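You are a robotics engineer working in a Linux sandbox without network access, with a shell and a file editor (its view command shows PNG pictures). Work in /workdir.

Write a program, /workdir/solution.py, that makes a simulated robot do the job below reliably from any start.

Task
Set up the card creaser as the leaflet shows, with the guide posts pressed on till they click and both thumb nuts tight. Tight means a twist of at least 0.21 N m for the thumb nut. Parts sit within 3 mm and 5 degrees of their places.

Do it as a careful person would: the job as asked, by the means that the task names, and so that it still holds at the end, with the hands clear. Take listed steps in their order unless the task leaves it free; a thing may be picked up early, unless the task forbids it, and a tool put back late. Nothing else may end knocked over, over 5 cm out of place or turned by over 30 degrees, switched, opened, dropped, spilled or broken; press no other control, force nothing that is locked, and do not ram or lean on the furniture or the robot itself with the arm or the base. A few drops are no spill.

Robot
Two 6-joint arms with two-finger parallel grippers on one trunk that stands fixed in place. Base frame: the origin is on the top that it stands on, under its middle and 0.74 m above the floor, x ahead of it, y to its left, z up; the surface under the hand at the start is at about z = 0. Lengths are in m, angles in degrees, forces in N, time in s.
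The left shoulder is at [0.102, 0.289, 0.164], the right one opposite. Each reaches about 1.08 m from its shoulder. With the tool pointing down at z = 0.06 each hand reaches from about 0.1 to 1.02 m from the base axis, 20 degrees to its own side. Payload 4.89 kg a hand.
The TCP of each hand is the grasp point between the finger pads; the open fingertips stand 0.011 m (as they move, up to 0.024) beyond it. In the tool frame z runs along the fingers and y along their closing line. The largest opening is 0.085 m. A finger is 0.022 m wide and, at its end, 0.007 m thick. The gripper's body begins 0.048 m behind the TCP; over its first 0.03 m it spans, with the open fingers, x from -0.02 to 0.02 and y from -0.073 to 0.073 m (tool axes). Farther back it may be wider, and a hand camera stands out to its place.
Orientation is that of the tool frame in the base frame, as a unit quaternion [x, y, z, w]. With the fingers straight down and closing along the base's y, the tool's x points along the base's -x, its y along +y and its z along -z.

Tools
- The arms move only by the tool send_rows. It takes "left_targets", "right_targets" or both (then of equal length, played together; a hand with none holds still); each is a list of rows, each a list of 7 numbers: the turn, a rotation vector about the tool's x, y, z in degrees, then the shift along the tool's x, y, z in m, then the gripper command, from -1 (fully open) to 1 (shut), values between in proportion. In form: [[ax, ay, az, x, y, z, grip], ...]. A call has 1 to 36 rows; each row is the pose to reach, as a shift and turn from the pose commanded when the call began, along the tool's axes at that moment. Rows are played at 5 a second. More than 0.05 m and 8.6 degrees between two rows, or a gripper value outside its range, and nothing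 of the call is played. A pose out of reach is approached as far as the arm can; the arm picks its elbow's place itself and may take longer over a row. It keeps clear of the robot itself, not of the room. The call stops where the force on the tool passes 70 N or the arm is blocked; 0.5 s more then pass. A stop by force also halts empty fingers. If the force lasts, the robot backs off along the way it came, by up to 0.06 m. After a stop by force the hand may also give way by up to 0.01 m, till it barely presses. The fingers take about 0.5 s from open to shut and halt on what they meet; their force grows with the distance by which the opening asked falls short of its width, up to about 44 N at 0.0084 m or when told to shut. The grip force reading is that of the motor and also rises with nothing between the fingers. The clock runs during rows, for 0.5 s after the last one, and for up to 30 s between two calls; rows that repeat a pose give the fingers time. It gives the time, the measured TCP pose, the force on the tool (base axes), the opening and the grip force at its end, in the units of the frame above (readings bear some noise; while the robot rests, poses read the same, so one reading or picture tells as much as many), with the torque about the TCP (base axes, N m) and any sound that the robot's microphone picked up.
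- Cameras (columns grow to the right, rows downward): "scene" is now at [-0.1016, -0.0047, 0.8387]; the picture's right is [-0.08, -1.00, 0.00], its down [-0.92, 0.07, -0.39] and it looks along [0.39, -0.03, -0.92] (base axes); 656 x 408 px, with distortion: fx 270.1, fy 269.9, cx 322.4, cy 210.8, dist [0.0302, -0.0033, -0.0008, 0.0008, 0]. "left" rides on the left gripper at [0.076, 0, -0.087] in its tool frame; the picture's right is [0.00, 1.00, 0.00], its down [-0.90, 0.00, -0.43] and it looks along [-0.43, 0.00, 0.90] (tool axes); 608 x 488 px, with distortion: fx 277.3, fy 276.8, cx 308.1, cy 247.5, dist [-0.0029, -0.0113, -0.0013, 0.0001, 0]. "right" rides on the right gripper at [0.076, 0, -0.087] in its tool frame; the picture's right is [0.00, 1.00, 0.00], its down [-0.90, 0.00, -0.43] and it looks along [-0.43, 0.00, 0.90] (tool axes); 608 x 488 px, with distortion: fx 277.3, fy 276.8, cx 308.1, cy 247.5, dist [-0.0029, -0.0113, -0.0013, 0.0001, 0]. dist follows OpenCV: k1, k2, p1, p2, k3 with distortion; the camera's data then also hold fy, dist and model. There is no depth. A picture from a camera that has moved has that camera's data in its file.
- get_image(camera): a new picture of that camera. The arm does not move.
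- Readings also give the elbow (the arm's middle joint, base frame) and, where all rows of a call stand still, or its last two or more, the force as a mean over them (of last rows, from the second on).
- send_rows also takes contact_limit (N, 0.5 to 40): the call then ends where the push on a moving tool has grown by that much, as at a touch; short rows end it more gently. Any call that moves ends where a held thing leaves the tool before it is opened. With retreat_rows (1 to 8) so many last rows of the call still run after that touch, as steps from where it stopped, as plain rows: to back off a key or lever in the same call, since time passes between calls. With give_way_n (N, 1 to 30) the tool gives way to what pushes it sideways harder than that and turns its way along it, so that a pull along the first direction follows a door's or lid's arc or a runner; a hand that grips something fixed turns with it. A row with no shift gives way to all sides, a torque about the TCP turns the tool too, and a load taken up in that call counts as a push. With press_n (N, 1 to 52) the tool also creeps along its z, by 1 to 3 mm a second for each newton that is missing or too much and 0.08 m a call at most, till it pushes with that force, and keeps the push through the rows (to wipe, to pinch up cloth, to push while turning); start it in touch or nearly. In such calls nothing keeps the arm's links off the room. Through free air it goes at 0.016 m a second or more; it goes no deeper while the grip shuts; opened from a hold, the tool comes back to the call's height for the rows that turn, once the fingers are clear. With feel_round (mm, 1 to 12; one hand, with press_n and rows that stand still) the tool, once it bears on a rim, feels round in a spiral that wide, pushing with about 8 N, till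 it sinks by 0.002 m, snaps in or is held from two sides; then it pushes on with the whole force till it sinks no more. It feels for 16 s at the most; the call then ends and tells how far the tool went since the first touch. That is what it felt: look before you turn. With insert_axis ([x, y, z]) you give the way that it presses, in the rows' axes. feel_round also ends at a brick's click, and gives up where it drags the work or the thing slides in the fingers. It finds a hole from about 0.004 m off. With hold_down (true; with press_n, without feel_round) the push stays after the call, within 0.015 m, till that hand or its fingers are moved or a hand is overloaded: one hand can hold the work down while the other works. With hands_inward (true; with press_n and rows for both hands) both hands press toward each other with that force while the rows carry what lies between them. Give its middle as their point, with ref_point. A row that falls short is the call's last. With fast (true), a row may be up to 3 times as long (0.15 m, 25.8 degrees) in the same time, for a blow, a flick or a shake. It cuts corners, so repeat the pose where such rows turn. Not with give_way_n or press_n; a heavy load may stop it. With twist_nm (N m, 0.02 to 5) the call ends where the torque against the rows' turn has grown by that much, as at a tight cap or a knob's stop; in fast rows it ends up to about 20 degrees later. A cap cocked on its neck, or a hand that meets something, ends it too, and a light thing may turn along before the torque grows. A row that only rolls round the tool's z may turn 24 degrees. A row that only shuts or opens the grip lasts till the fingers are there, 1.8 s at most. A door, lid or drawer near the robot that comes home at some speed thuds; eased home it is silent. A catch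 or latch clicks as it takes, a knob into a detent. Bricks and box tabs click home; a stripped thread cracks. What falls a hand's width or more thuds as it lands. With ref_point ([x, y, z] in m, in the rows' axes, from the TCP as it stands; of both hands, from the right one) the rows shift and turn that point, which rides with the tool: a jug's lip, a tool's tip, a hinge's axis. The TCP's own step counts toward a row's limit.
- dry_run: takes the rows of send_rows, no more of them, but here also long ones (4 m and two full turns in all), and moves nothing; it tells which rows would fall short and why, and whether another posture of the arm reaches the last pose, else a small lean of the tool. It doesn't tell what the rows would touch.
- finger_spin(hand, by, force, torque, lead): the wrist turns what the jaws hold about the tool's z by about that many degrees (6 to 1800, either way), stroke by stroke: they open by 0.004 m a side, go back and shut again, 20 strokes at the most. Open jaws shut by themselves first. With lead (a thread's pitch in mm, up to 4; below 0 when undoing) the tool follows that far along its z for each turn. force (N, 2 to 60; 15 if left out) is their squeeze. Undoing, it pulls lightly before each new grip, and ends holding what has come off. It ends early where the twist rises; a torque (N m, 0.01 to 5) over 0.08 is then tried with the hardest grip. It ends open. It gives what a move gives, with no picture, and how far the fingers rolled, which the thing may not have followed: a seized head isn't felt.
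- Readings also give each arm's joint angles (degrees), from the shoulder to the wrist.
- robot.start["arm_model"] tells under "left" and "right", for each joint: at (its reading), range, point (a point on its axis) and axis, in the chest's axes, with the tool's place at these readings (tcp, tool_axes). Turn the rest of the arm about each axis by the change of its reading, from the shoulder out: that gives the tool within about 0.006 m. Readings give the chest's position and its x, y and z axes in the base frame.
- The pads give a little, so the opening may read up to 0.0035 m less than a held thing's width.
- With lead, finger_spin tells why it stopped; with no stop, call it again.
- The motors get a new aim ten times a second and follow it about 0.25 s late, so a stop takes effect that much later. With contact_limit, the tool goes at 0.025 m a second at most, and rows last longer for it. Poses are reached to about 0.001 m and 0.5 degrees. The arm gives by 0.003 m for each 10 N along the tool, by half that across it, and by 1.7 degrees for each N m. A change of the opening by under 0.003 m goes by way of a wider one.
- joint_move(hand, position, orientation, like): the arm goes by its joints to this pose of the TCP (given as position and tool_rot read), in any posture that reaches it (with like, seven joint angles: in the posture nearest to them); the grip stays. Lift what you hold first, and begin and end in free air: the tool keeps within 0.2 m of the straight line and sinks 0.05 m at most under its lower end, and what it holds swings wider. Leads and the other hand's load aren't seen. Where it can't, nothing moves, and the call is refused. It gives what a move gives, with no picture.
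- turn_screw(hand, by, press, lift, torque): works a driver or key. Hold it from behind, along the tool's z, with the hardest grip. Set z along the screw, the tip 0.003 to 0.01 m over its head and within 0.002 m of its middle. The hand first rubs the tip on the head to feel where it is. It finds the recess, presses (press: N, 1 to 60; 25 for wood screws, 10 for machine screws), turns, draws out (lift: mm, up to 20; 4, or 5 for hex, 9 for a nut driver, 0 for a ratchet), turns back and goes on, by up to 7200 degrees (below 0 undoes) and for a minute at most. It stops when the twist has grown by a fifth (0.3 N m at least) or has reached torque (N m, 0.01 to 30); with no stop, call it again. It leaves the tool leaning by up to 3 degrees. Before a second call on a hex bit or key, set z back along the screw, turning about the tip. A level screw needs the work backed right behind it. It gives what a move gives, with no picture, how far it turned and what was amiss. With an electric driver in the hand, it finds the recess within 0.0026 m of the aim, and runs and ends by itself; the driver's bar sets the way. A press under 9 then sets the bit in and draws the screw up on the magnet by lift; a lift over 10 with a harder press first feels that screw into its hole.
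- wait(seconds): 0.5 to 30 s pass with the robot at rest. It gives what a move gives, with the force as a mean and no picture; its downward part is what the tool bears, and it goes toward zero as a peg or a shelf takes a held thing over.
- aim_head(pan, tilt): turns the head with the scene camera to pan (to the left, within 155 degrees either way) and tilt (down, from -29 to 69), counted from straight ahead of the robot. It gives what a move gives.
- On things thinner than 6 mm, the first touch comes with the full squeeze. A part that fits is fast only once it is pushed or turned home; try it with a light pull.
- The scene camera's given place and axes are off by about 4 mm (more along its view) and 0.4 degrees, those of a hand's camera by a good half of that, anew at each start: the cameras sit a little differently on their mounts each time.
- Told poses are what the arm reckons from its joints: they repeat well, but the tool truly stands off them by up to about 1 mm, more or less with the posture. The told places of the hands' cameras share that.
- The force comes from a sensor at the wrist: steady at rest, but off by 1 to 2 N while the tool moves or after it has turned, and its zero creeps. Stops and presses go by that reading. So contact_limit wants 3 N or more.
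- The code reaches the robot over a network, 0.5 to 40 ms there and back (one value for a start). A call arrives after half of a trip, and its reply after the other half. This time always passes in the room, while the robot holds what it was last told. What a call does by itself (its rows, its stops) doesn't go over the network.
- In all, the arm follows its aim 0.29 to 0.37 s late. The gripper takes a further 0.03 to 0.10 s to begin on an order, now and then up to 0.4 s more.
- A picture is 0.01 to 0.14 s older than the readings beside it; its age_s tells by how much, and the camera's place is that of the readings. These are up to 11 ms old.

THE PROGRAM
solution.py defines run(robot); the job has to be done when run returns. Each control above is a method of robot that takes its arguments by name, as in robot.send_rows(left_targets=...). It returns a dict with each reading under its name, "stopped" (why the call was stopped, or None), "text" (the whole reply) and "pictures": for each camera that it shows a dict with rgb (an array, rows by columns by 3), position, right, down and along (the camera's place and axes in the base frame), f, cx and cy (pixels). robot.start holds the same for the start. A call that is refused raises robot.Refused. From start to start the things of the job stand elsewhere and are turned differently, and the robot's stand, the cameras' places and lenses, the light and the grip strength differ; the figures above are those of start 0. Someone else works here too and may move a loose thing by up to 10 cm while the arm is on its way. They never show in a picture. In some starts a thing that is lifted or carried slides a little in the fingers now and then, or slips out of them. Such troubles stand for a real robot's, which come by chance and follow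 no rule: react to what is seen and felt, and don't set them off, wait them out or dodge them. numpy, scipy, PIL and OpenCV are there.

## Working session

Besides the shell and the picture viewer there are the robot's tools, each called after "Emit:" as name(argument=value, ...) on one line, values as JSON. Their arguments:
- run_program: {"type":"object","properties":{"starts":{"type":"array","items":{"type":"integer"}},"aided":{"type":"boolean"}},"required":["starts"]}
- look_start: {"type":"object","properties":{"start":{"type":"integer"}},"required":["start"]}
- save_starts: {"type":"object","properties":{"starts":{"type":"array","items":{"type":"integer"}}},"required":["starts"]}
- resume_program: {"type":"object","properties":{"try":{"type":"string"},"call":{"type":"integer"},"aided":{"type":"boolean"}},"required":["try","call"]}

Start 0 reads:
time_s: 0.0
left_position: [0.6056, 0.4526, 0.3269]
left_tool_rot: [0.0, 1.0, 0.0, 0.0]
left_ft_force: [0.0, 0.0, 0.0]
left_ft_torque: [0.0, 0.0, 0.0]
left_grip_width: 0.0852
left_grip_force: 0.1
left_joint angles: [-17.7, 5.2, 0.0, 87.5, 92.6, 90.0, -17.7]
left_elbow: [0.099, 0.4248, 0.5869]
right_position: [0.5542, -0.0887, 0.3355]
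right_tool_rot: [0.001, 1.0, 0.0, 0.0]
right_ft_force: [0.0, 0.0, 0.0]
right_ft_torque: [0.0, 0.0, 0.0]
right_grip_width: 0.0852
right_grip_force: 0.0
right_joint angles: [20.8, 11.9, 0.0, 78.4, 90.4, 90.0, 20.9]
right_elbow: [0.1389, -0.382, 0.58]
chest position: [0.0001, -0.0001, 0.164]
chest axes: [[1.0, -0.0004, 0.0], [0.0004, 1.0, 0.0], [0.0, 0.0, 1.0]]
head pan, tilt: [-4.6, 67.0]
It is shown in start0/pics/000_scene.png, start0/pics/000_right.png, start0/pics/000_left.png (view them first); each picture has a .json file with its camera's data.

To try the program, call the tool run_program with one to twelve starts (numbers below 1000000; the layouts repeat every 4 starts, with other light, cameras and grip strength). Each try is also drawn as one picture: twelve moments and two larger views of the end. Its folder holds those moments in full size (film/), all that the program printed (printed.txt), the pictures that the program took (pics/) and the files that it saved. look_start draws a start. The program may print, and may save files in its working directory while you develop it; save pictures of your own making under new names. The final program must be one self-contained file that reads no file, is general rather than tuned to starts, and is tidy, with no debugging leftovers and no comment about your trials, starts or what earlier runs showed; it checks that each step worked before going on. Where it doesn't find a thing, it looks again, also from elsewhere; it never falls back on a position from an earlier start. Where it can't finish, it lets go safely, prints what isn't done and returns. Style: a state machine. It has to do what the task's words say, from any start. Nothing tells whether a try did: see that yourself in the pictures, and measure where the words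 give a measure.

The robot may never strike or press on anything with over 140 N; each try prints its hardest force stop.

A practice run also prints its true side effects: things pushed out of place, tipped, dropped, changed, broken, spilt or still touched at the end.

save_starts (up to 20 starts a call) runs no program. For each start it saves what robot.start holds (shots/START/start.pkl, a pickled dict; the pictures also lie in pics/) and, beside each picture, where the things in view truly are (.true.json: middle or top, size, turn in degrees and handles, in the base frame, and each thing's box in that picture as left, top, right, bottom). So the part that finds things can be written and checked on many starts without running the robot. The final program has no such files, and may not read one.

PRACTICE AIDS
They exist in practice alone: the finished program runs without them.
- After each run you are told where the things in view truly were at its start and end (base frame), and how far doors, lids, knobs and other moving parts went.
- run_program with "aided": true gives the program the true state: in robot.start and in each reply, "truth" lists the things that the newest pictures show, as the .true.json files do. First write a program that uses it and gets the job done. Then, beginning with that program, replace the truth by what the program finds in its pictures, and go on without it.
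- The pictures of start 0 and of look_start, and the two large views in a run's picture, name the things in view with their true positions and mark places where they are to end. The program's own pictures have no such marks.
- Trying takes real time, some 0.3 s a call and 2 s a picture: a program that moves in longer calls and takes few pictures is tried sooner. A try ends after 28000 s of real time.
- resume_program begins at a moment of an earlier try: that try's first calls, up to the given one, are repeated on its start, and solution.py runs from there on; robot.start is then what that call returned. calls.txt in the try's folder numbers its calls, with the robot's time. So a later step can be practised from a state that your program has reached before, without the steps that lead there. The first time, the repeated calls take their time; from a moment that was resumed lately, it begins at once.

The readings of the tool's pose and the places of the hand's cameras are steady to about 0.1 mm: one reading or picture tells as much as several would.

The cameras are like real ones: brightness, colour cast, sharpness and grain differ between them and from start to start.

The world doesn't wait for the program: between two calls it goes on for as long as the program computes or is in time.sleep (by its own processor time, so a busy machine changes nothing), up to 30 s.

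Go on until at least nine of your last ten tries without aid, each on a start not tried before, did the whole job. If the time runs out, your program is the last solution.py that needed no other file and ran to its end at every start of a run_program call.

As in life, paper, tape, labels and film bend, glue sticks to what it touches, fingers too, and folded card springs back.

```bash
cd /workdir; ls -laR . | head -60; cat start0/pics/*.json; nproc; free -g; python3 -V; pip list 2>/dev/null
```

```text
.:
total 16
drwxr-xr-x  4 agent agent 4096 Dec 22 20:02 .
drwxr-xr-x 22 root  root  4096 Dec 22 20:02 ..
drwxr-xr-x  2 agent agent 4096 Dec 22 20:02 pics
drwxr-xr-x  3 agent agent 4096 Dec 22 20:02 start0

./pics:
total 8
drwxr-xr-x 2 agent agent 4096 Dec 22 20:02 .
drwxr-xr-x 4 agent agent 4096 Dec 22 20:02 ..

./start0:
total 12
drwxr-xr-x 3 agent agent 4096 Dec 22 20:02 .
drwxr-xr-x 4 agent agent 4096 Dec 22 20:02 ..
drwxr-xr-x 2 agent agent 4096 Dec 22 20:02 pics

./start0/pics:
total 1180
drwxr-xr-x 2 agent agent   4096 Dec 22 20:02 .
drwxr-xr-x 3 agent agent   4096 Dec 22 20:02 ..
-rw-r--r-- 1 agent agent    276 Jan  1  1970 000_left.json
-rw-r--r-- 1 agent agent 422538 Jan  1  1970 000_left.png
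-rw-r--r-- 1 agent agent    278 Jan  1  1970 000_right.json
-rw-r--r-- 1 agent agent 362183 Jan  1  1970 000_right.png
-rw-r--r-- 1 agent agent    279 Jan  1  1970 000_scene.json
-rw-r--r-- 1 agent agent 396712 Jan  1  1970 000_scene.png
{"position": [0.5296, 0.4524, 0.4128], "right": [0.0004, 1.0, -0.0003], "down": [0.9021, -0.0002, 0.4314], "along": [0.4314, -0.0004, -0.9021], "f": 277.3, "cx": 308.1, "cy": 247.5, "fy": 276.8, "dist": [-0.0029, -0.0113, -0.0013, 0.0001, 0], "model": "radial", "age_s": 0.04}{"position": [0.4795, -0.0884, 0.4218], "right": [0.0009, 1.0, -0.0004], "down": [0.9018, -0.0006, 0.4321], "along": [0.4321, -0.0007, -0.9018], "f": 277.3, "cx": 308.1, "cy": 247.5, "fy": 276.8, "dist": [-0.0029, -0.0113, -0.0013, 0.0001, 0], "model": "radial", "age_s": 0.016}{"position": [-0.1016, -0.0047, 0.8387], "right": [-0.081, -0.9967, 0.0], "down": [-0.9178, 0.0746, -0.3901], "along": [0.3888, -0.0316, -0.9208], "f": 270.1, "cx": 322.4, "cy": 210.8, "fy": 269.9, "dist": [0.0302, -0.0033, -0.0008, 0.0008, 0], "model": "radial", "age_s": 0.036}2
               total        used        free      shared  buff/cache   available
Mem:               3           0           3           0           0           3
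Swap:              0           0           0
Python 3.13.15
```

View /workdir/start0/pics/000_scene.png

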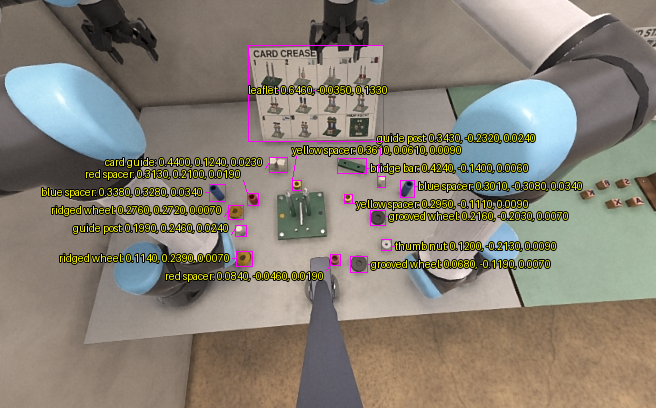

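View /workdir/start0/pics/000_right.png

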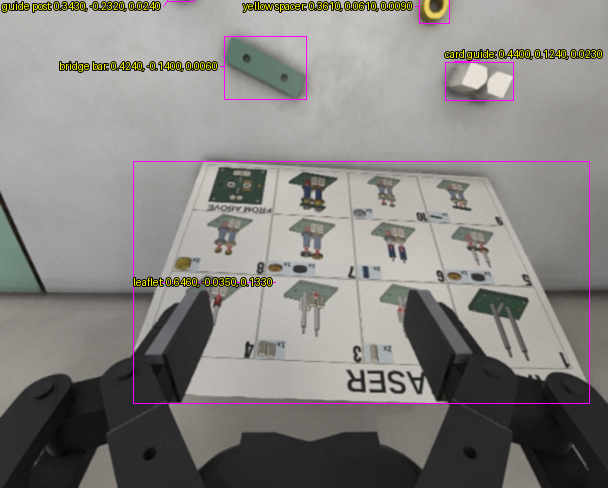

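View /workdir/start0/pics/000_left.png

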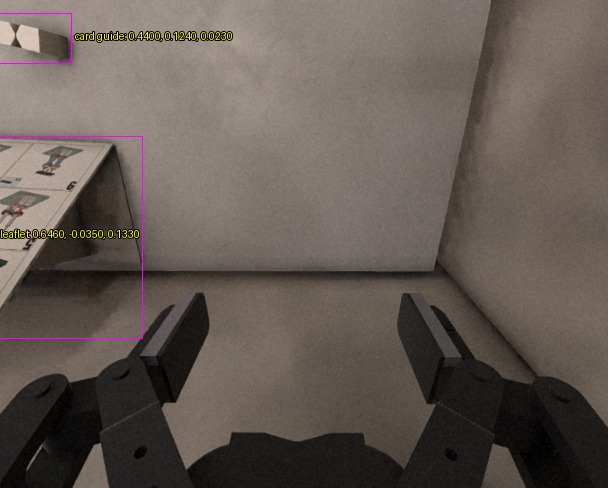

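Emit:
save_starts(starts=[0,1,2,3,4,5,6,7,8,9,10,11,12,13,14,15,16,17,18,19])

```text
shots/0: start.pkl, pics/000_scene.true.json, pics/000_right.true.json, pics/000_left.true.json
shots/1: start.pkl, pics/000_scene.true.json, pics/000_right.true.json, pics/000_left.true.json
shots/2: start.pkl, pics/000_scene.true.json, pics/000_right.true.json, pics/000_left.true.json
shots/3: start.pkl, pics/000_scene.true.json, pics/000_right.true.json, pics/000_left.true.json
shots/4: start.pkl, pics/000_scene.true.json, pics/000_right.true.json, pics/000_left.true.json
shots/5: start.pkl, pics/000_scene.true.json, pics/000_right.true.json, pics/000_left.true.json
shots/6: start.pkl, pics/000_scene.true.json, pics/000_right.true.json, pics/000_left.true.json
shots/7: start.pkl, pics/000_scene.true.json, pics/000_right.true.json, pics/000_left.true.json
shots/8: start.pkl, pics/000_scene.true.json, pics/000_right.true.json, pics/000_left.true.json
shots/9: start.pkl, pics/000_scene.true.json, pics/000_right.true.json, pics/000_left.true.json
shots/10: start.pkl, pics/000_scene.true.json, pics/000_right.true.json, pics/000_left.true.json
shots/11: start.pkl, pics/000_scene.true.json, pics/000_right.true.json, pics/000_left.true.json
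shots/12: start.pkl, pics/000_scene.true.json, pics/000_right.true.json, pics/000_left.true.json
shots/13: start.pkl, pics/000_scene.true.json, pics/000_right.true.json, pics/000_left.true.json
shots/14: start.pkl, pics/000_scene.true.json, pics/000_right.true.json, pics/000_left.true.json
shots/15: start.pkl, pics/000_scene.true.json, pics/000_right.true.json, pics/000_left.true.json
shots/16: start.pkl, pics/000_scene.true.json, pics/000_right.true.json, pics/000_left.true.json
shots/17: start.pkl, pics/000_scene.true.json, pics/000_right.true.json, pics/000_left.true.json
shots/18: start.pkl, pics/000_scene.true.json, pics/000_right.true.json, pics/000_left.true.json
shots/19: start.pkl, pics/000_scene.true.json, pics/000_right.true.json, pics/000_left.true.json
```

Emit:
look_start(start=1)

```text
time_s: 0.0
left_position: [0.4454, 0.3407, 0.4179]
left_tool_rot: [0.0, 1.0, 0.0, 0.0]
left_ft_force: [0.0, 0.0, 0.0]
left_ft_torque: [0.0, 0.0, 0.0]
left_grip_width: 0.0851
left_grip_force: 0.1
left_joint angles: [-8.3, -15.3, 0.0, 92.6, 77.3, 90.0, -8.2]
left_elbow: [-0.05, 0.397, 0.5739]
right_position: [0.4537, -0.1408, 0.4174]
right_tool_rot: [0.0, 1.0, 0.001, 0.001]
right_ft_force: [0.0, 0.0, 0.0]
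right_ft_torque: [0.0, 0.0, 0.0]
right_grip_width: 0.0851
right_grip_force: 0.0
right_joint angles: [19.2, -3.0, 0.0, 82.6, 79.7, 90.0, 19.2]
right_elbow: [0.037, -0.421, 0.5882]
chest position: [0.0, -0.0002, 0.164]
chest axes: [[1.0, 0.0, 0.0], [0.0, 1.0, 0.0], [0.0, 0.0, 1.0]]
head pan, tilt: [-2.3, 68.2]
pictures: runs/002_start1/pics/000_scene.png, runs/002_start1/pics/000_right.png, runs/002_start1/pics/000_left.png
```

```bash
cd /workdir; ls -R shots/0; for i in 0 1 2 3; do echo == $i; cat shots/$i/pics/000_scene.true.json; echo; done; python3 -c "
import pickle
d=pickle.load(open('shots/0/start.pkl','rb'))
for k,v in d.items():
    if k=='pictures':
        for c,p in v.items(): print(c,{a:(b if a!='rgb' else b.shape) for a,b in p.items()})
    else: print(k,repr(v))
"
```

```text
shots/0:
pics
start.pkl

shots/0/pics:
000_left.json
000_left.png
000_left.true.json
000_right.json
000_right.png
000_right.true.json
000_scene.json
000_scene.png
000_scene.true.json
== 0
{"time_s": 0.0, "things": [{"name": "red spacer", "centre": [0.313, 0.21, 0.019], "size": [0.028, 0.028, 0.037], "yaw": -97.0, "tilt": 0, "foot_top_z": [0.0, 0.037], "box": [247, 193, 258, 205]}, {"name": "ridged wheel", "centre": [0.114, 0.239, 0.007], "size": [0.05, 0.05, 0.014], "yaw": -68.0, "tilt": 0, "foot_top_z": [0.0, 0.014], "box": [236, 251, 252, 266]}, {"name": "blue spacer", "centre": [0.338, 0.328, 0.034], "size": [0.028, 0.028, 0.068], "yaw": -90.0, "tilt": 0, "foot_top_z": [0.0, 0.068], "box": [209, 184, 225, 201]}, {"name": "ridged wheel", "centre": [0.276, 0.272, 0.007], "size": [0.05, 0.05, 0.014], "yaw": -84.0, "tilt": 0, "foot_top_z": [0.0, 0.014], "box": [228, 205, 243, 219]}, {"name": "yellow spacer", "centre": [0.361, 0.061, 0.009], "size": [0.028, 0.028, 0.018], "yaw": -104.0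, "tilt": 0, "foot_top_z": [0.0, 0.018], "box": [292, 180, 301, 190]}, {"name": "red spacer", "centre": [0.084, -0.046, 0.019], "size": [0.028, 0.028, 0.037], "yaw": -122.0, "tilt": 0, "foot_top_z": [0.0, 0.037], "box": [330, 254, 340, 265]}, {"name": "grooved wheel", "centre": [0.068, -0.119, 0.007], "size": [0.05, 0.05, 0.014], "yaw": -103.0, "tilt": 0, "foot_top_z": [0.0, 0.014], "box": [350, 256, 367, 272]}, {"name": "blue spacer", "centre": [0.301, -0.308, 0.034], "size": [0.028, 0.028, 0.068], "yaw": -114.0, "tilt": 0, "foot_top_z": [0.0, 0.068], "box": [400, 180, 414, 197]}, {"name": "grooved wheel", "centre": [0.216, -0.203, 0.007], "size": [0.05, 0.05, 0.014], "yaw": -121.0, "tilt": 0, "foot_top_z": [0.0, 0.014], "box": [370, 210, 385, 225]}, {"name": "yellow spacer", "centre": [0.295, -0.111, 0.009], "size": [0.028, 0.028, 0.018], "yaw": -122.0, "tilt": 0, "foot_top_z": [0.0, 0.018], "box": [344, 194, 352, 203]}, {"name": "card guide", "centre": [0.44, 0.124, 0.023], "size": [0.056, 0.024, 0.045], "yaw": -105.0, "tilt": 0, "foot_top_z": [0.0, 0.045], "box": [269, 157, 287, 172]}, {"name": "bridge bar", "centre": [0.424, -0.14, 0.006], "size": [0.1, 0.028, 0.012], "yaw": -115.0, "tilt": 0, "foot_top_z": [0.0, 0.012], "box": [337, 158, 366, 173]}, {"name": "guide post", "centre": [0.199, 0.246, 0.024], "size": [0.02, 0.02, 0.048], "yaw": -89.0, "tilt": 0, "foot_top_z": [0.0, 0.048], "box": [235, 225, 246, 236]}, {"name": "guide post", "centre": [0.343, -0.232, 0.024], "size": [0.02, 0.02, 0.048], "yaw": -93.0, "tilt": 0, "foot_top_z": [0.0, 0.048], "box": [377, 176, 385, 187]}, {"name": "thumb nut", "centre": [0.12, -0.213, 0.009], "size": [0.03, 0.03, 0.017], "yaw": -70.0, "tilt": 0, "foot_top_z": [0.0, 0.017], "box": [381, 239, 391, 250]}, {"name": "leaflet", "centre":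 [0.646, -0.035, 0.133], "size": [0.42, 0.193, 0.265], "yaw": -93.0, "tilt": 0, "foot_top_z": [0.0, 0.265], "box": [248, 45, 383, 141]}]}
== 1
{"time_s": 0.0, "things": [{"name": "red spacer", "centre": [0.068, 0.1, 0.019], "size": [0.028, 0.028, 0.037], "yaw": -100.0, "tilt": 0, "foot_top_z": [0.0, 0.037], "box": [275, 256, 287, 269]}, {"name": "ridged wheel", "centre": [0.104, 0.166, 0.007], "size": [0.05, 0.05, 0.014], "yaw": -80.0, "tilt": 0, "foot_top_z": [0.0, 0.014], "box": [249, 243, 267, 260]}, {"name": "blue spacer", "centre": [0.381, 0.35, 0.034], "size": [0.028, 0.028, 0.068], "yaw": -64.0, "tilt": 0, "foot_top_z": [0.0, 0.068], "box": [189, 153, 207, 172]}, {"name": "ridged wheel", "centre": [0.27, 0.277, 0.007], "size": [0.05, 0.05, 0.014], "yaw": -93.0, "tilt": 0, "foot_top_z": [0.0, 0.014], "box": [214, 191, 231, 207]}, {"name": "yellow spacer", "centre": [0.184, 0.181, 0.009], "size": [0.028, 0.028, 0.018], "yaw": -125.0, "tilt": 0, "foot_top_z": [0.0, 0.018], "box": [248, 219, 259, 230]}, {"name": "red spacer", "centre": [0.089, -0.028, 0.019], "size": [0.028, 0.028, 0.037], "yaw": -100.0, "tilt": 0, "foot_top_z": [0.0, 0.037], "box": [323, 247, 333, 260]}, {"name": "grooved wheel", "centre": [0.084, -0.103, 0.007], "size": [0.05, 0.05, 0.014], "yaw": -63.0, "tilt": 0, "foot_top_z": [0.0, 0.014], "box": [345, 246, 364, 264]}, {"name": "blue spacer", "centre": [0.258, -0.3, 0.034], "size": [0.028, 0.028, 0.068], "yaw": -89.0, "tilt": 0, "foot_top_z": [0.0, 0.068], "box": [411, 181, 427, 200]}, {"name": "grooved wheel", "centre": [0.352, -0.162, 0.007], "size": [0.05, 0.05, 0.014], "yaw": -90.0, "tilt": 0, "foot_top_z": [0.0, 0.014], "box": [358, 161, 375, 177]}, {"name": "yellow spacer", "centre": [0.214, -0.148, 0.009], "size": [0.028, 0.028, 0.018], "yaw":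 -117.0, "tilt": 0, "foot_top_z": [0.0, 0.018], "box": [361, 205, 372, 216]}, {"name": "card guide", "centre": [0.416, 0.189, 0.023], "size": [0.056, 0.024, 0.045], "yaw": -69.0, "tilt": 0, "foot_top_z": [0.0, 0.045], "box": [242, 143, 264, 163]}, {"name": "bridge bar", "centre": [0.363, -0.021, 0.006], "size": [0.1, 0.028, 0.012], "yaw": -114.0, "tilt": 0, "foot_top_z": [0.0, 0.012], "box": [304, 159, 338, 177]}, {"name": "guide post", "centre": [0.321, 0.373, 0.024], "size": [0.02, 0.02, 0.048], "yaw": -60.0, "tilt": 0, "foot_top_z": [0.0, 0.048], "box": [183, 176, 196, 190]}, {"name": "guide post", "centre": [0.265, -0.199, 0.024], "size": [0.02, 0.02, 0.048], "yaw": -129.0, "tilt": 0, "foot_top_z": [0.0, 0.048], "box": [378, 186, 388, 198]}, {"name": "thumb nut", "centre": [0.17, -0.295, 0.009], "size": [0.03, 0.03, 0.017], "yaw": -69.0, "tilt": 0, "foot_top_z": [0.0, 0.017], "box": [414, 216, 425, 228]}, {"name": "leaflet", "centre": [0.599, 0.123, 0.133], "size": [0.42, 0.193, 0.265], "yaw": -77.0, "tilt": 0, "foot_top_z": [0.0, 0.265], "box": [175, 9, 343, 146]}]}
== 2
{"time_s": 0.0, "things": [{"name": "red spacer", "centre": [0.085, 0.085, 0.019], "size": [0.028, 0.028, 0.037], "yaw": -66.0, "tilt": 0, "foot_top_z": [0.0, 0.037], "box": [288, 248, 298, 260]}, {"name": "ridged wheel", "centre": [0.176, 0.276, 0.007], "size": [0.05, 0.05, 0.014], "yaw": -90.0, "tilt": 0, "foot_top_z": [0.0, 0.014], "box": [228, 222, 243, 236]}, {"name": "blue spacer", "centre": [0.37, 0.298, 0.034], "size": [0.028, 0.028, 0.068], "yaw": -90.0, "tilt": 0, "foot_top_z": [0.0, 0.068], "box": [224, 165, 239, 182]}, {"name": "ridged wheel", "centre": [0.264, 0.291, 0.007], "size": [0.05, 0.05, 0.014], "yaw": -92.0, "tilt": 0, "foot_top_z": [0.0, 0.014], "box": [226, 198, 241, 212]}, {"name":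 "yellow spacer", "centre": [0.324, 0.198, 0.009], "size": [0.028, 0.028, 0.018], "yaw": -91.0, "tilt": 0, "foot_top_z": [0.0, 0.018], "box": [257, 183, 266, 193]}, {"name": "red spacer", "centre": [0.065, -0.058, 0.019], "size": [0.028, 0.028, 0.037], "yaw": -115.0, "tilt": 0, "foot_top_z": [0.0, 0.037], "box": [335, 253, 344, 264]}, {"name": "grooved wheel", "centre": [0.099, -0.135, 0.007], "size": [0.05, 0.05, 0.014], "yaw": -116.0, "tilt": 0, "foot_top_z": [0.0, 0.014], "box": [355, 240, 370, 256]}, {"name": "blue spacer", "centre": [0.362, -0.195, 0.034], "size": [0.028, 0.028, 0.068], "yaw": -70.0, "tilt": 0, "foot_top_z": [0.0, 0.068], "box": [369, 164, 380, 180]}, {"name": "grooved wheel", "centre": [0.32, -0.12, 0.007], "size": [0.05, 0.05, 0.014], "yaw": -102.0, "tilt": 0, "foot_top_z": [0.0, 0.014], "box": [345, 180, 360, 194]}, {"name": "yellow spacer", "centre": [0.239, -0.096, 0.009], "size": [0.028, 0.028, 0.018], "yaw": -88.0, "tilt": 0, "foot_top_z": [0.0, 0.018], "box": [344, 203, 352, 212]}, {"name": "card guide", "centre": [0.405, 0.119, 0.023], "size": [0.056, 0.024, 0.045], "yaw": -71.0, "tilt": 0, "foot_top_z": [0.0, 0.045], "box": [275, 157, 294, 173]}, {"name": "bridge bar", "centre": [0.403, -0.04, 0.006], "size": [0.1, 0.028, 0.012], "yaw": -121.0, "tilt": 0, "foot_top_z": [0.0, 0.012], "box": [315, 158, 343, 177]}, {"name": "guide post", "centre": [0.201, 0.224, 0.024], "size": [0.02, 0.02, 0.048], "yaw": -78.0, "tilt": 0, "foot_top_z": [0.0, 0.048], "box": [246, 215, 256, 225]}, {"name": "guide post", "centre": [0.294, -0.236, 0.024], "size": [0.02, 0.02, 0.048], "yaw": -67.0, "tilt": 0, "foot_top_z": [0.0, 0.048], "box": [384, 185, 393, 195]}, {"name": "thumb nut", "centre": [0.2, -0.24, 0.009], "size": [0.03, 0.03, 0.017], "yaw": -95.0, "tilt":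 0, "foot_top_z": [0.0, 0.017], "box": [387, 212, 397, 222]}, {"name": "leaflet", "centre": [0.636, 0.163, 0.133], "size": [0.42, 0.193, 0.265], "yaw": -93.0, "tilt": 0, "foot_top_z": [0.0, 0.265], "box": [194, 41, 330, 139]}]}
== 3
{"time_s": 0.0, "things": [{"name": "red spacer", "centre": [0.127, 0.088, 0.019], "size": [0.028, 0.028, 0.037], "yaw": -67.0, "tilt": 0, "foot_top_z": [0.0, 0.037], "box": [300, 239, 309, 251]}, {"name": "ridged wheel", "centre": [0.084, 0.188, 0.007], "size": [0.05, 0.05, 0.014], "yaw": -62.0, "tilt": 0, "foot_top_z": [0.0, 0.014], "box": [265, 248, 281, 264]}, {"name": "blue spacer", "centre": [0.353, 0.39, 0.034], "size": [0.028, 0.028, 0.068], "yaw": -88.0, "tilt": 0, "foot_top_z": [0.0, 0.068], "box": [221, 167, 235, 183]}, {"name": "ridged wheel", "centre": [0.2, 0.272, 0.007], "size": [0.05, 0.05, 0.014], "yaw": -118.0, "tilt": 0, "foot_top_z": [0.0, 0.014], "box": [247, 213, 262, 227]}, {"name": "yellow spacer", "centre": [0.27, 0.175, 0.009], "size": [0.028, 0.028, 0.018], "yaw": -79.0, "tilt": 0, "foot_top_z": [0.0, 0.018], "box": [281, 199, 290, 208]}, {"name": "red spacer", "centre": [0.116, -0.048, 0.019], "size": [0.028, 0.028, 0.037], "yaw": -86.0, "tilt": 0, "foot_top_z": [0.0, 0.037], "box": [343, 246, 353, 257]}, {"name": "grooved wheel", "centre": [0.173, -0.207, 0.007], "size": [0.05, 0.05, 0.014], "yaw": -108.0, "tilt": 0, "foot_top_z": [0.0, 0.014], "box": [388, 233, 404, 248]}, {"name": "blue spacer", "centre": [0.399, -0.277, 0.034], "size": [0.028, 0.028, 0.068], "yaw": -122.0, "tilt": 0, "foot_top_z": [0.0, 0.068], "box": [410, 169, 425, 186]}, {"name": "grooved wheel", "centre": [0.267, -0.179, 0.007], "size": [0.05, 0.05, 0.014], "yaw": -61.0, "tilt": 0, "foot_top_z": [0.0, 0.014], "box": [379, 206, 395, 221]}, {"name":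 "yellow spacer", "centre": [0.283, -0.1, 0.009], "size": [0.028, 0.028, 0.018], "yaw": -75.0, "tilt": 0, "foot_top_z": [0.0, 0.018], "box": [360, 202, 369, 212]}, {"name": "card guide", "centre": [0.356, 0.157, 0.023], "size": [0.056, 0.024, 0.045], "yaw": -70.0, "tilt": 0, "foot_top_z": [0.0, 0.045], "box": [285, 173, 303, 189]}, {"name": "bridge bar", "centre": [0.424, -0.034, 0.006], "size": [0.1, 0.028, 0.012], "yaw": -119.0, "tilt": 0, "foot_top_z": [0.0, 0.012], "box": [335, 161, 362, 182]}, {"name": "guide post", "centre": [0.421, 0.246, 0.024], "size": [0.02, 0.02, 0.048], "yaw": -120.0, "tilt": 0, "foot_top_z": [0.0, 0.048], "box": [269, 158, 276, 169]}, {"name": "thumb nut", "centre": [0.171, 0.345, 0.009], "size": [0.03, 0.03, 0.017], "yaw": -102.0, "tilt": 0, "foot_top_z": [0.0, 0.017], "box": [227, 221, 236, 229]}, {"name": "guide post", "centre": [0.35, -0.218, 0.024], "size": [0.02, 0.02, 0.048], "yaw": -93.0, "tilt": 0, "foot_top_z": [0.0, 0.048], "box": [395, 185, 404, 196]}, {"name": "thumb nut", "centre": [0.106, -0.203, 0.009], "size": [0.03, 0.03, 0.017], "yaw": -104.0, "tilt": 0, "foot_top_z": [0.0, 0.017], "box": [391, 255, 401, 265]}]}
stopped None
text 'time_s: 0.0\nleft_position: [0.6056, 0.4526, 0.3269]\nleft_tool_rot: [0.0, 1.0, 0.0, 0.0]\nleft_ft_force: [0.0, 0.0, 0.0]\nleft_ft_torque: [0.0, 0.0, 0.0]\nleft_grip_width: 0.0852\nleft_grip_force: 0.1\nleft_joint angles: [-17.7, 5.2, 0.0, 87.5, 92.6, 90.0, -17.7]\nleft_elbow: [0.099, 0.4248, 0.5869]\nright_position: [0.5542, -0.0887, 0.3355]\nright_tool_rot: [0.001, 1.0, 0.0, 0.0]\nright_ft_force: [0.0, 0.0, 0.0]\nright_ft_torque: [0.0, 0.0, 0.0]\nright_grip_width: 0.0852\nright_grip_force: 0.0\nright_joint angles: [20.8, 11.9, 0.0, 78.4, 90.4, 90.0, 20.9]\nright_elbow: [0.1389, -0.382, 0.58]\nchest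 position: [0.0001, -0.0001, 0.164]\nchest axes: [[1.0, -0.0004, 0.0], [0.0004, 1.0, 0.0], [0.0, 0.0, 1.0]]\nhead pan, tilt: [-4.6, 67.0]'
time_s 0.0
left_position [0.6056, 0.4526, 0.3269]
left_tool_rot [0.0, 1.0, 0.0, 0.0]
left_ft_force [0.0, 0.0, 0.0]
left_ft_torque [0.0, 0.0, 0.0]
left_grip_width 0.0852
left_grip_force 0.1
left_joint angles [-17.7, 5.2, 0.0, 87.5, 92.6, 90.0, -17.7]
left_elbow [0.099, 0.4248, 0.5869]
right_position [0.5542, -0.0887, 0.3355]
right_tool_rot [0.001, 1.0, 0.0, 0.0]
right_ft_force [0.0, 0.0, 0.0]
right_ft_torque [0.0, 0.0, 0.0]
right_grip_width 0.0852
right_grip_force 0.0
right_joint angles [20.8, 11.9, 0.0, 78.4, 90.4, 90.0, 20.9]
right_elbow [0.1389, -0.382, 0.58]
chest position [0.0001, -0.0001, 0.164]
chest axes [[1.0, -0.0004, 0.0], [0.0004, 1.0, 0.0], [0.0, 0.0, 1.0]]
head pan, tilt [-4.6, 67.0]
scene {'position': array([-0.1016, -0.0047,  0.8387]), 'right': array([-0.081 , -0.9967,  0.    ]), 'down': array([-0.9178,  0.0746, -0.3901]), 'along': array([ 0.3888, -0.0316, -0.9208]), 'f': 270.1, 'cx': 322.4, 'cy': 210.8, 'fy': 269.9, 'dist': array([ 0.0302, -0.0033, -0.0008,  0.0008,  0.    ]), 'model': 'radial', 'age_s': 0.036, 'rgb': (408, 656, 3)}
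right {'position': array([ 0.4795, -0.0884,  0.4218]), 'right': array([ 9.e-04,  1.e+00, -4.e-04]), 'down': array([ 9.018e-01, -6.000e-04,  4.321e-01]), 'along': array([ 4.321e-01, -7.000e-04, -9.018e-01]), 'f': 277.3, 'cx': 308.1, 'cy': 247.5, 'fy': 276.8, 'dist': array([-0.0029, -0.0113, -0.0013,  0.0001,  0.    ]), 'model': 'radial', 'age_s': 0.016, 'rgb': (488, 608, 3)}
left {'position': array([0.5296, 0.4524, 0.4128]), 'right': array([ 4.e-04,  1.e+00, -3.e-04]), 'down': array([ 9.021e-01, -2.000e-04,  4.314e-01]), 'along': array([ 4.314e-01, -4.000e-04, -9.021e-01]), 'f': 277.3, 'cx': 308.1, 'cy': 247.5, 'fy': 276.8, 'dist': array([-0.0029, -0.0113, -0.0013,  0.0001,  0.    ]), 'model': 'radial', 'age_s': 0.04, 'rgb': (488, 608, 3)}
arm_model {'left': {'at': [-17.65, 5.15, 0.0, 87.51, 92.64, 89.99, -17.66], 'range': [[-170.0, 170.0], [-95.0, 112.0], [0.0, 0.0], [2.0, 164.0], [-66.0, 273.0], [-170.0, 170.0], [-175.0, 175.0]], 'point': [[0.06, 0.42, 0.0], [0.1018, 0.2885, 0.0], [0.1018, 0.2885, 0.0], [0.0985, 0.4249, 0.4233], [0.4716, 0.5436, 0.4051], [0.5101, 0.4226, 0.4051], [0.6054, 0.4529, 0.3051]], 'axis': [[0.0, 0.0, -1.0], [-0.3032, 0.9529, 0.0], [0.0, 0.0, 0.0], [-0.3032, 0.9529, 0.0], [0.3032, -0.9529, 0.0], [0.9529, 0.3032, -0.0004], [0.0003, 0.0003, 1.0]], 'slides': [False, False, False, False, False, False, False], 'tcp': [0.6053, 0.4529, 0.163], 'tool_axes': [[-1.0, 0.0001, 0.0003], [0.0001, 1.0, -0.0003], [-0.0003, -0.0003, -1.0]]}, 'right': {'at': [20.84, 11.91, 0.0, 78.45, 90.37, 90.03, 20.86], 'range': [[-170.0, 170.0], [-95.0, 112.0], [0.0, 0.0], [2.0, 164.0], [-66.0, 273.0], [-170.0, 170.0], [-175.0, 175.0]], 'point': [[0.06, -0.42, 0.0], [0.0109, -0.291, 0.0], [0.0109, -0.291, 0.0], [0.1395, -0.3823, 0.4159], [0.5058, -0.2428, 0.4135], [0.4606, -0.1241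, 0.4135], [0.5541, -0.0886, 0.3135]], 'axis': [[0.0, 0.0, 1.0], [-0.3557, 0.9346, 0.0], [0.0, 0.0, 0.0], [-0.3557, 0.9346, 0.0], [0.3557, -0.9346, 0.0], [-0.9346, -0.3557, -0.0003], [0.0004, -0.0004, -1.0]], 'slides': [False, False, False, False, False, False, False], 'tcp': [0.5542, -0.0887, 0.1714], 'tool_axes': [[-1.0, 0.0005, -0.0004], [0.0005, 1.0, -0.0004], [0.0004, -0.0004, -1.0]]}}
```

View /workdir/runs/002_start1/pics/000_scene.png

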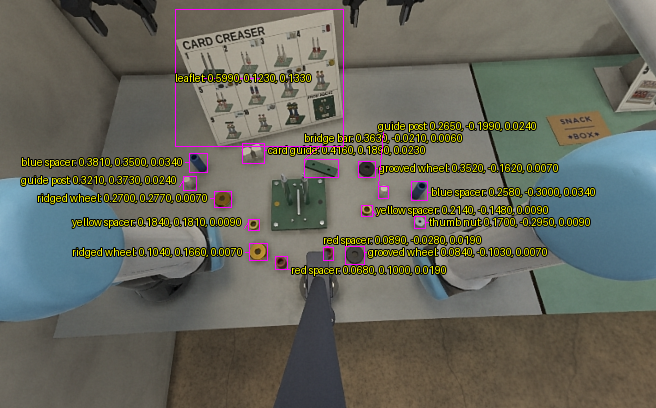

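View /workdir/runs/002_start1/pics/000_right.png

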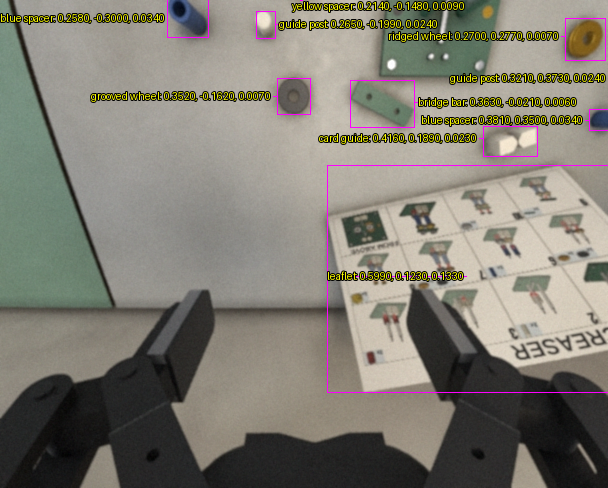

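```bash
cd /workdir; mkdir -p v; python3 -c "
import pickle,cv2,numpy as np
ims=[]
for i in range(4):
    d=pickle.load(open(f'shots/{i}/start.pkl','rb'))
    im=d['pictures']['scene']['rgb'][0:300,160:460]
    ims.append(cv2.resize(im,None,fx=3,fy=3,interpolation=cv2.INTER_CUBIC))
cv2.imwrite('v/a.png',np.vstack([np.hstack(ims[:2]),np.hstack(ims[2:])])[:,:,::-1])
for i in range(20):
    d=pickle.load(open(f'shots/{i}/start.pkl','rb'))
    print(i,d['left_position'],d['right_position'],d['head pan, tilt'],[(round(p['f']),p['rgb'].shape) for p in d['pictures'].values()], d['pictures']['scene']['position'])
import json
for i in range(0,20,4):
    t=json.load(open(f'shots/{i}/pics/000_scene.true.json'))['things']
    print([(x['name'][:8],x['centre'][:2]) for x in t][:6])
"
```

```text
0 [0.6056, 0.4526, 0.3269] [0.5542, -0.0887, 0.3355] [-4.6, 67.0] [(270, (408, 656, 3)), (277, (488, 608, 3)), (277, (488, 608, 3))] [-0.1016 -0.0047  0.8387]
1 [0.4454, 0.3407, 0.4179] [0.4537, -0.1408, 0.4174] [-2.3, 68.2] [(301, (408, 656, 3)), (277, (488, 608, 3)), (277, (488, 608, 3))] [-0.103  -0.0023  0.8375]
2 [0.6194, 0.2971, 0.3488] [0.4635, -0.1029, 0.3754] [-1.8, 67.9] [(264, (408, 656, 3)), (277, (488, 608, 3)), (277, (488, 608, 3))] [-0.1026 -0.0018  0.8379]
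3 [0.4962, 0.2621, 0.4156] [0.4581, -0.1248, 0.3854] [5.6, 66.9] [(261, (408, 656, 3)), (277, (488, 608, 3)), (277, (488, 608, 3))] [-0.1014  0.0057  0.8389]
4 [0.5026, 0.3734, 0.3512] [0.4597, -0.1167, 0.3843] [7.6, 63.7] [(258, (408, 656, 3)), (277, (488, 608, 3)), (277, (488, 608, 3))] [-0.0978  0.0083  0.8423]
5 [0.538, 0.4285, 0.4199] [0.4655, -0.0959, 0.4108] [-4.3, 68.7] [(262, (408, 656, 3)), (277, (488, 608, 3)), (277, (488, 608, 3))] [-0.1038 -0.0042  0.837 ]
6 [0.4842, 0.2838, 0.4276] [0.5306, -0.1825, 0.3879] [-0.8, 67.9] [(269, (408, 656, 3)), (277, (488, 608, 3)), (277, (488, 608, 3))] [-1.025e-01 -8.000e-04  8.379e-01]
7 [0.5371, 0.3412, 0.4289] [0.5408, -0.1502, 0.328] [5.3, 61.6] [(318, (408, 656, 3)), (277, (488, 608, 3)), (277, (488, 608, 3))] [-0.0949  0.0061  0.8446]
8 [0.4645, 0.3147, 0.4092] [0.3779, -0.0895, 0.4285] [-5.5, 67.5] [(246, (408, 656, 3)), (277, (488, 608, 3)), (277, (488, 608, 3))] [-0.1023 -0.0056  0.8383]
9 [0.5886, 0.446, 0.3615] [0.456, -0.132, 0.3864] [-3.4, 68.7] [(339, (408, 656, 3)), (277, (488, 608, 3)), (277, (488, 608, 3))] [-0.1036 -0.0033  0.8372]
10 [0.4803, 0.2901, 0.3962] [0.4507, -0.1485, 0.4348] [10.4, 62.5] [(338, (408, 656, 3)), (277, (488, 608, 3)), (277, (488, 608, 3))] [-0.0967  0.0117  0.8437]
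11 [0.5143, 0.2242, 0.4014] [0.5366, -0.1658, 0.3442] [10.4, 64.7] [(258, (408, 656, 3)), (277, (488, 608, 3)), (277, (488, 608, 3))] [-0.0994  0.0112  0.8412]
12 [0.5827, 0.47, 0.3756] [0.4689, -0.0769, 0.3714] [4.6, 67.4] [(306, (408, 656, 3)), (277, (488, 608, 3)), (277, (488, 608, 3))] [-0.102   0.0048  0.8384]
13 [0.5918, 0.3487, 0.3838] [0.5385, -0.1593, 0.3608] [-5.5, 69.0] [(312, (408, 656, 3)), (277, (488, 608, 3)), (277, (488, 608, 3))] [-0.1043 -0.0053  0.8368]
14 [0.555, 0.2845, 0.3693] [0.4617, -0.1086, 0.4062] [-7.5, 68.2] [(245, (408, 656, 3)), (277, (488, 608, 3)), (277, (488, 608, 3))] [-0.1034 -0.0074  0.8376]
15 [0.4895, 0.275, 0.3763] [0.5289, -0.1893, 0.3374] [6.3, 66.3] [(267, (408, 656, 3)), (277, (488, 608, 3)), (277, (488, 608, 3))] [-0.1007  0.0066  0.8396]
16 [0.564, 0.4535, 0.3855] [0.4585, -0.1263, 0.4029] [-4.1, 66.5] [(316, (408, 656, 3)), (277, (488, 608, 3)), (277, (488, 608, 3))] [-0.1008 -0.0043  0.8393]
17 [0.4962, 0.2624, 0.4008] [0.4708, -0.0597, 0.39] [13.6, 67.8] [(267, (408, 656, 3)), (277, (488, 608, 3)), (277, (488, 608, 3))] [-0.104   0.0136  0.838 ]
18 [0.5039, 0.3197, 0.4192] [0.464, -0.0996, 0.37] [-4.4, 63.9] [(328, (408, 656, 3)), (277, (488, 608, 3)), (277, (488, 608, 3))] [-0.0976 -0.0049  0.8421]
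19 [0.5005, 0.2537, 0.423] [0.5382, -0.1598, 0.357] [-1.0, 67.9] [(317, (408, 656, 3)), (277, (488, 608, 3)), (277, (488, 608, 3))] [-0.1024 -0.001   0.8379]
[('red spac', [0.313, 0.21]), ('ridged w', [0.114, 0.239]), ('blue spa', [0.338, 0.328]), ('ridged w', [0.276, 0.272]), ('yellow s', [0.361, 0.061]), ('red spac', [0.084, -0.046])]
[('red spac', [0.313, 0.21]), ('ridged w', [0.114, 0.239]), ('blue spa', [0.338, 0.328]), ('ridged w', [0.276, 0.272]), ('yellow s', [0.361, 0.061]), ('red spac', [0.084, -0.046])]
[('red spac', [0.313, 0.21]), ('ridged w', [0.114, 0.239]), ('blue spa', [0.338, 0.328]), ('ridged w', [0.276, 0.272]), ('yellow s', [0.361, 0.061]), ('red spac', [0.084, -0.046])]
[('red spac', [0.313, 0.21]), ('ridged w', [0.114, 0.239]), ('blue spa', [0.338, 0.328]), ('ridged w', [0.276, 0.272]), ('yellow s', [0.361, 0.061]), ('red spac', [0.084, -0.046])]
[('red spac', [0.313, 0.21]), ('ridged w', [0.114, 0.239]), ('blue spa', [0.338, 0.328]), ('ridged w', [0.276, 0.272]), ('yellow s', [0.361, 0.061]), ('red spac', [0.084, -0.046])]
```

View /workdir/v/a.png

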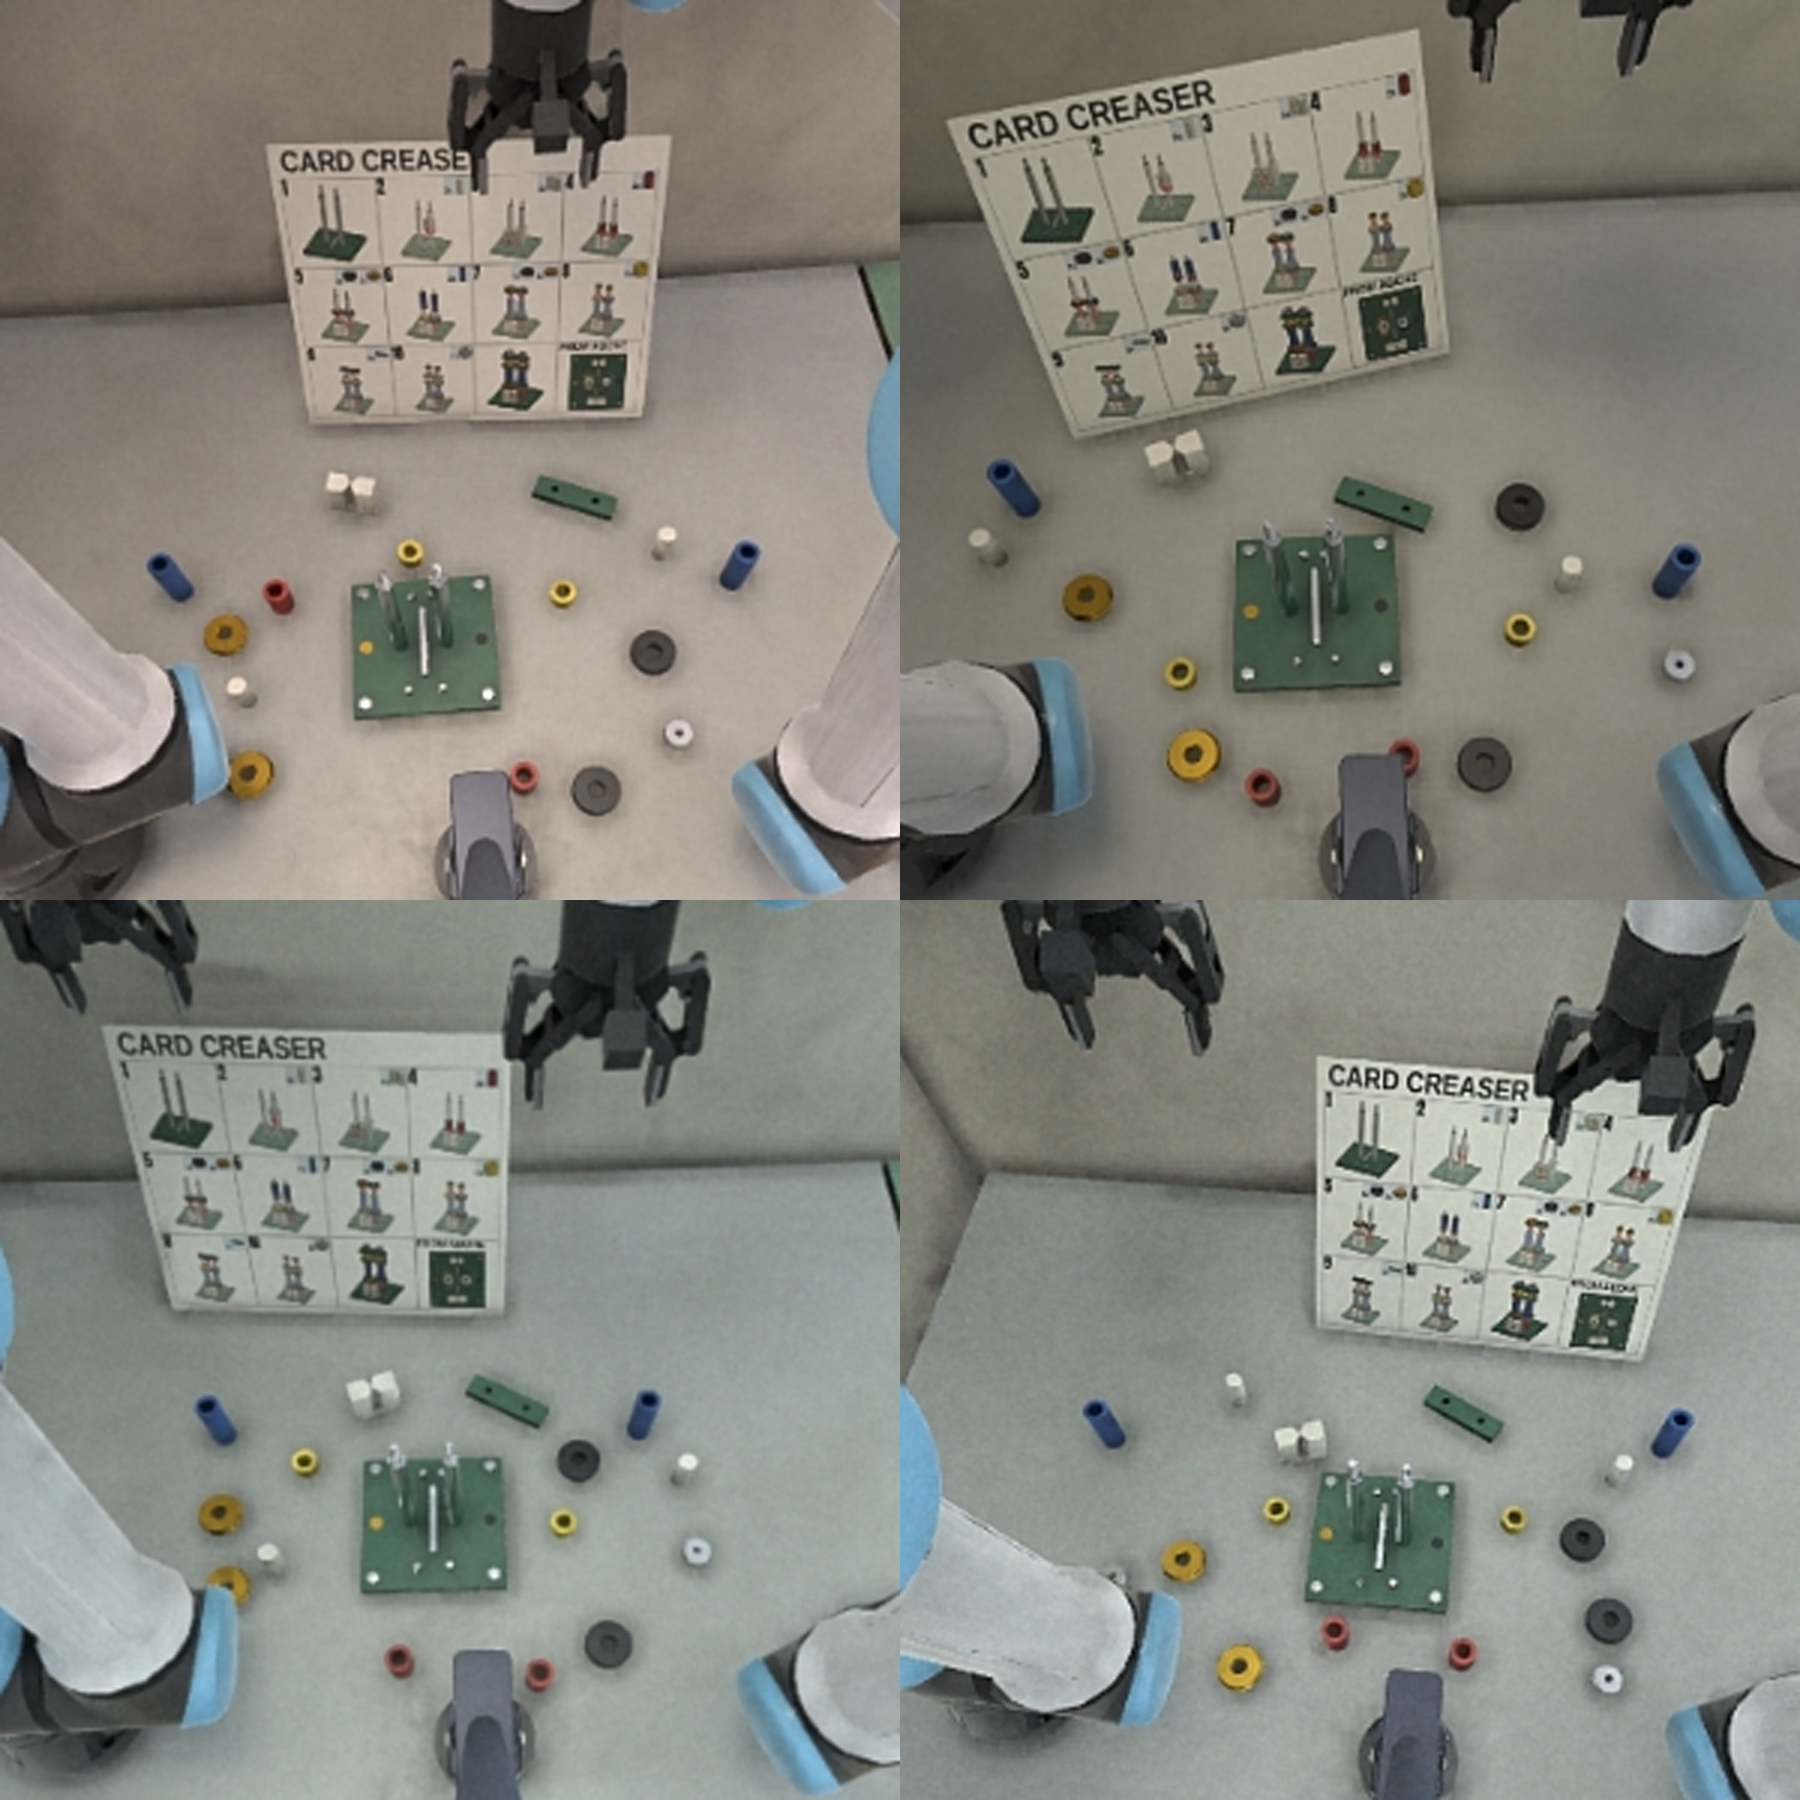

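```bash
cd /workdir; cat > lib0.py <<'EOF'
import numpy as np, cv2, pickle
from scipy.spatial.transform import Rotation as Rot
DOWN = Rot.from_quat([0,1,0,0])
def tool_rot(yaw=0, pitch=0):
    return Rot.from_euler('z', yaw, degrees=True)*Rot.from_euler('y', -pitch, degrees=True)*DOWN
class Arm:
    def __init__(s, robot, name):
        s.r=robot; s.n=name
        s.p=np.array(robot.start[name+'_position'],float); s.R=Rot.from_quat(robot.start[name+'_tool_rot']); s.g=-1
    def rows(s, way, step=0.045, ang=8):
        out=[]; p,R=s.p,s.R
        for (q,Q,g) in way:
            q=np.array(q,float)
            d=(R.inv()*Q).as_rotvec()
            n=max(1,int(np.ceil(max(np.linalg.norm(q-p)/step, np.degrees(np.linalg.norm(d))/ang))))
            for i in range(1,n+1):
                out.append((p+(q-p)*i/n, R*Rot.from_rotvec(d*i/n), g))
            p,R=q,Q
        return out
    def go(s, p, R=None, g=None, step=0.045, hold=0, **kw):
        R=s.R if R is None else R; g=s.g if g is None else g
        return s.play(s.rows([(p,R,g)],step)+[(np.array(p,float),R,g)]*hold, **kw)
    def play(s, poses, **kw):
        for k in range(0,len(poses),36):
            ch=poses[k:k+36]
            rows=[[*map(float,np.degrees((s.R.inv()*Q).as_rotvec())), *map(float,s.R.inv().apply(q-s.p)), float(g)] for q,Q,g in ch]
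            rep=s.r.send_rows(**{s.n+'_targets':rows}, **kw)
            s.p,s.R,s.g=ch[-1]
            if rep['stopped'] or kw:
                s.p=np.array(rep[s.n+'_position']); s.R=Rot.from_quat(rep[s.n+'_tool_rot'])
            if rep['stopped']: print('STOP',rep['stopped']); break
        return rep
EOF
cat lib0.py > solution.py; cat >> solution.py <<'EOF'
def run(robot):
    R=Arm(robot,'right'); L=Arm(robot,'left')
    CAM=np.array([0.076,0,-0.087]); AL=np.array([-0.431,0,0.902])
    def look(arm,pt,dist,rot):
        c=np.array(pt)-rot.apply(AL)*dist
        rep=arm.go(c-rot.apply(CAM),rot,hold=2)
        print(rep['text']); print(rep.keys(), rep['pictures'].keys())
        return rep
    rot=tool_rot(-3,28.5)
    c=np.array([0.646,-0.035,0.133]); up=np.array([0.589,0,0.808]); 
    R.go([0.5,-0.0887,0.40])
    look(R,c,0.30,rot)
    rep=robot.get_image(camera='right'); print(rep['text'], rep.keys())
    for v in (0.09,0.0,-0.08):
        for y in (0.15,0.05,-0.05,-0.15):
            look(R,c+up*(v-0.02)+np.array([y*0.052,y,0]),0.165,rot)
            robot.get_image(camera='right')
    R.go([0.45,-0.1,0.40],tool_rot())
    for yaw in (0,-60,60):
        look(R,[0.24,0.04,0.1],0.33,tool_rot(yaw,0)); robot.get_image(camera='right')
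    look(R,[0.24,0.04,0.0],0.42,tool_rot(0,-25)); robot.get_image(camera='right')
    print(robot.dry_run(right_targets=[[0,0,0,0,0,0.1,-1]]))
EOF
```

```text
(no output)
```

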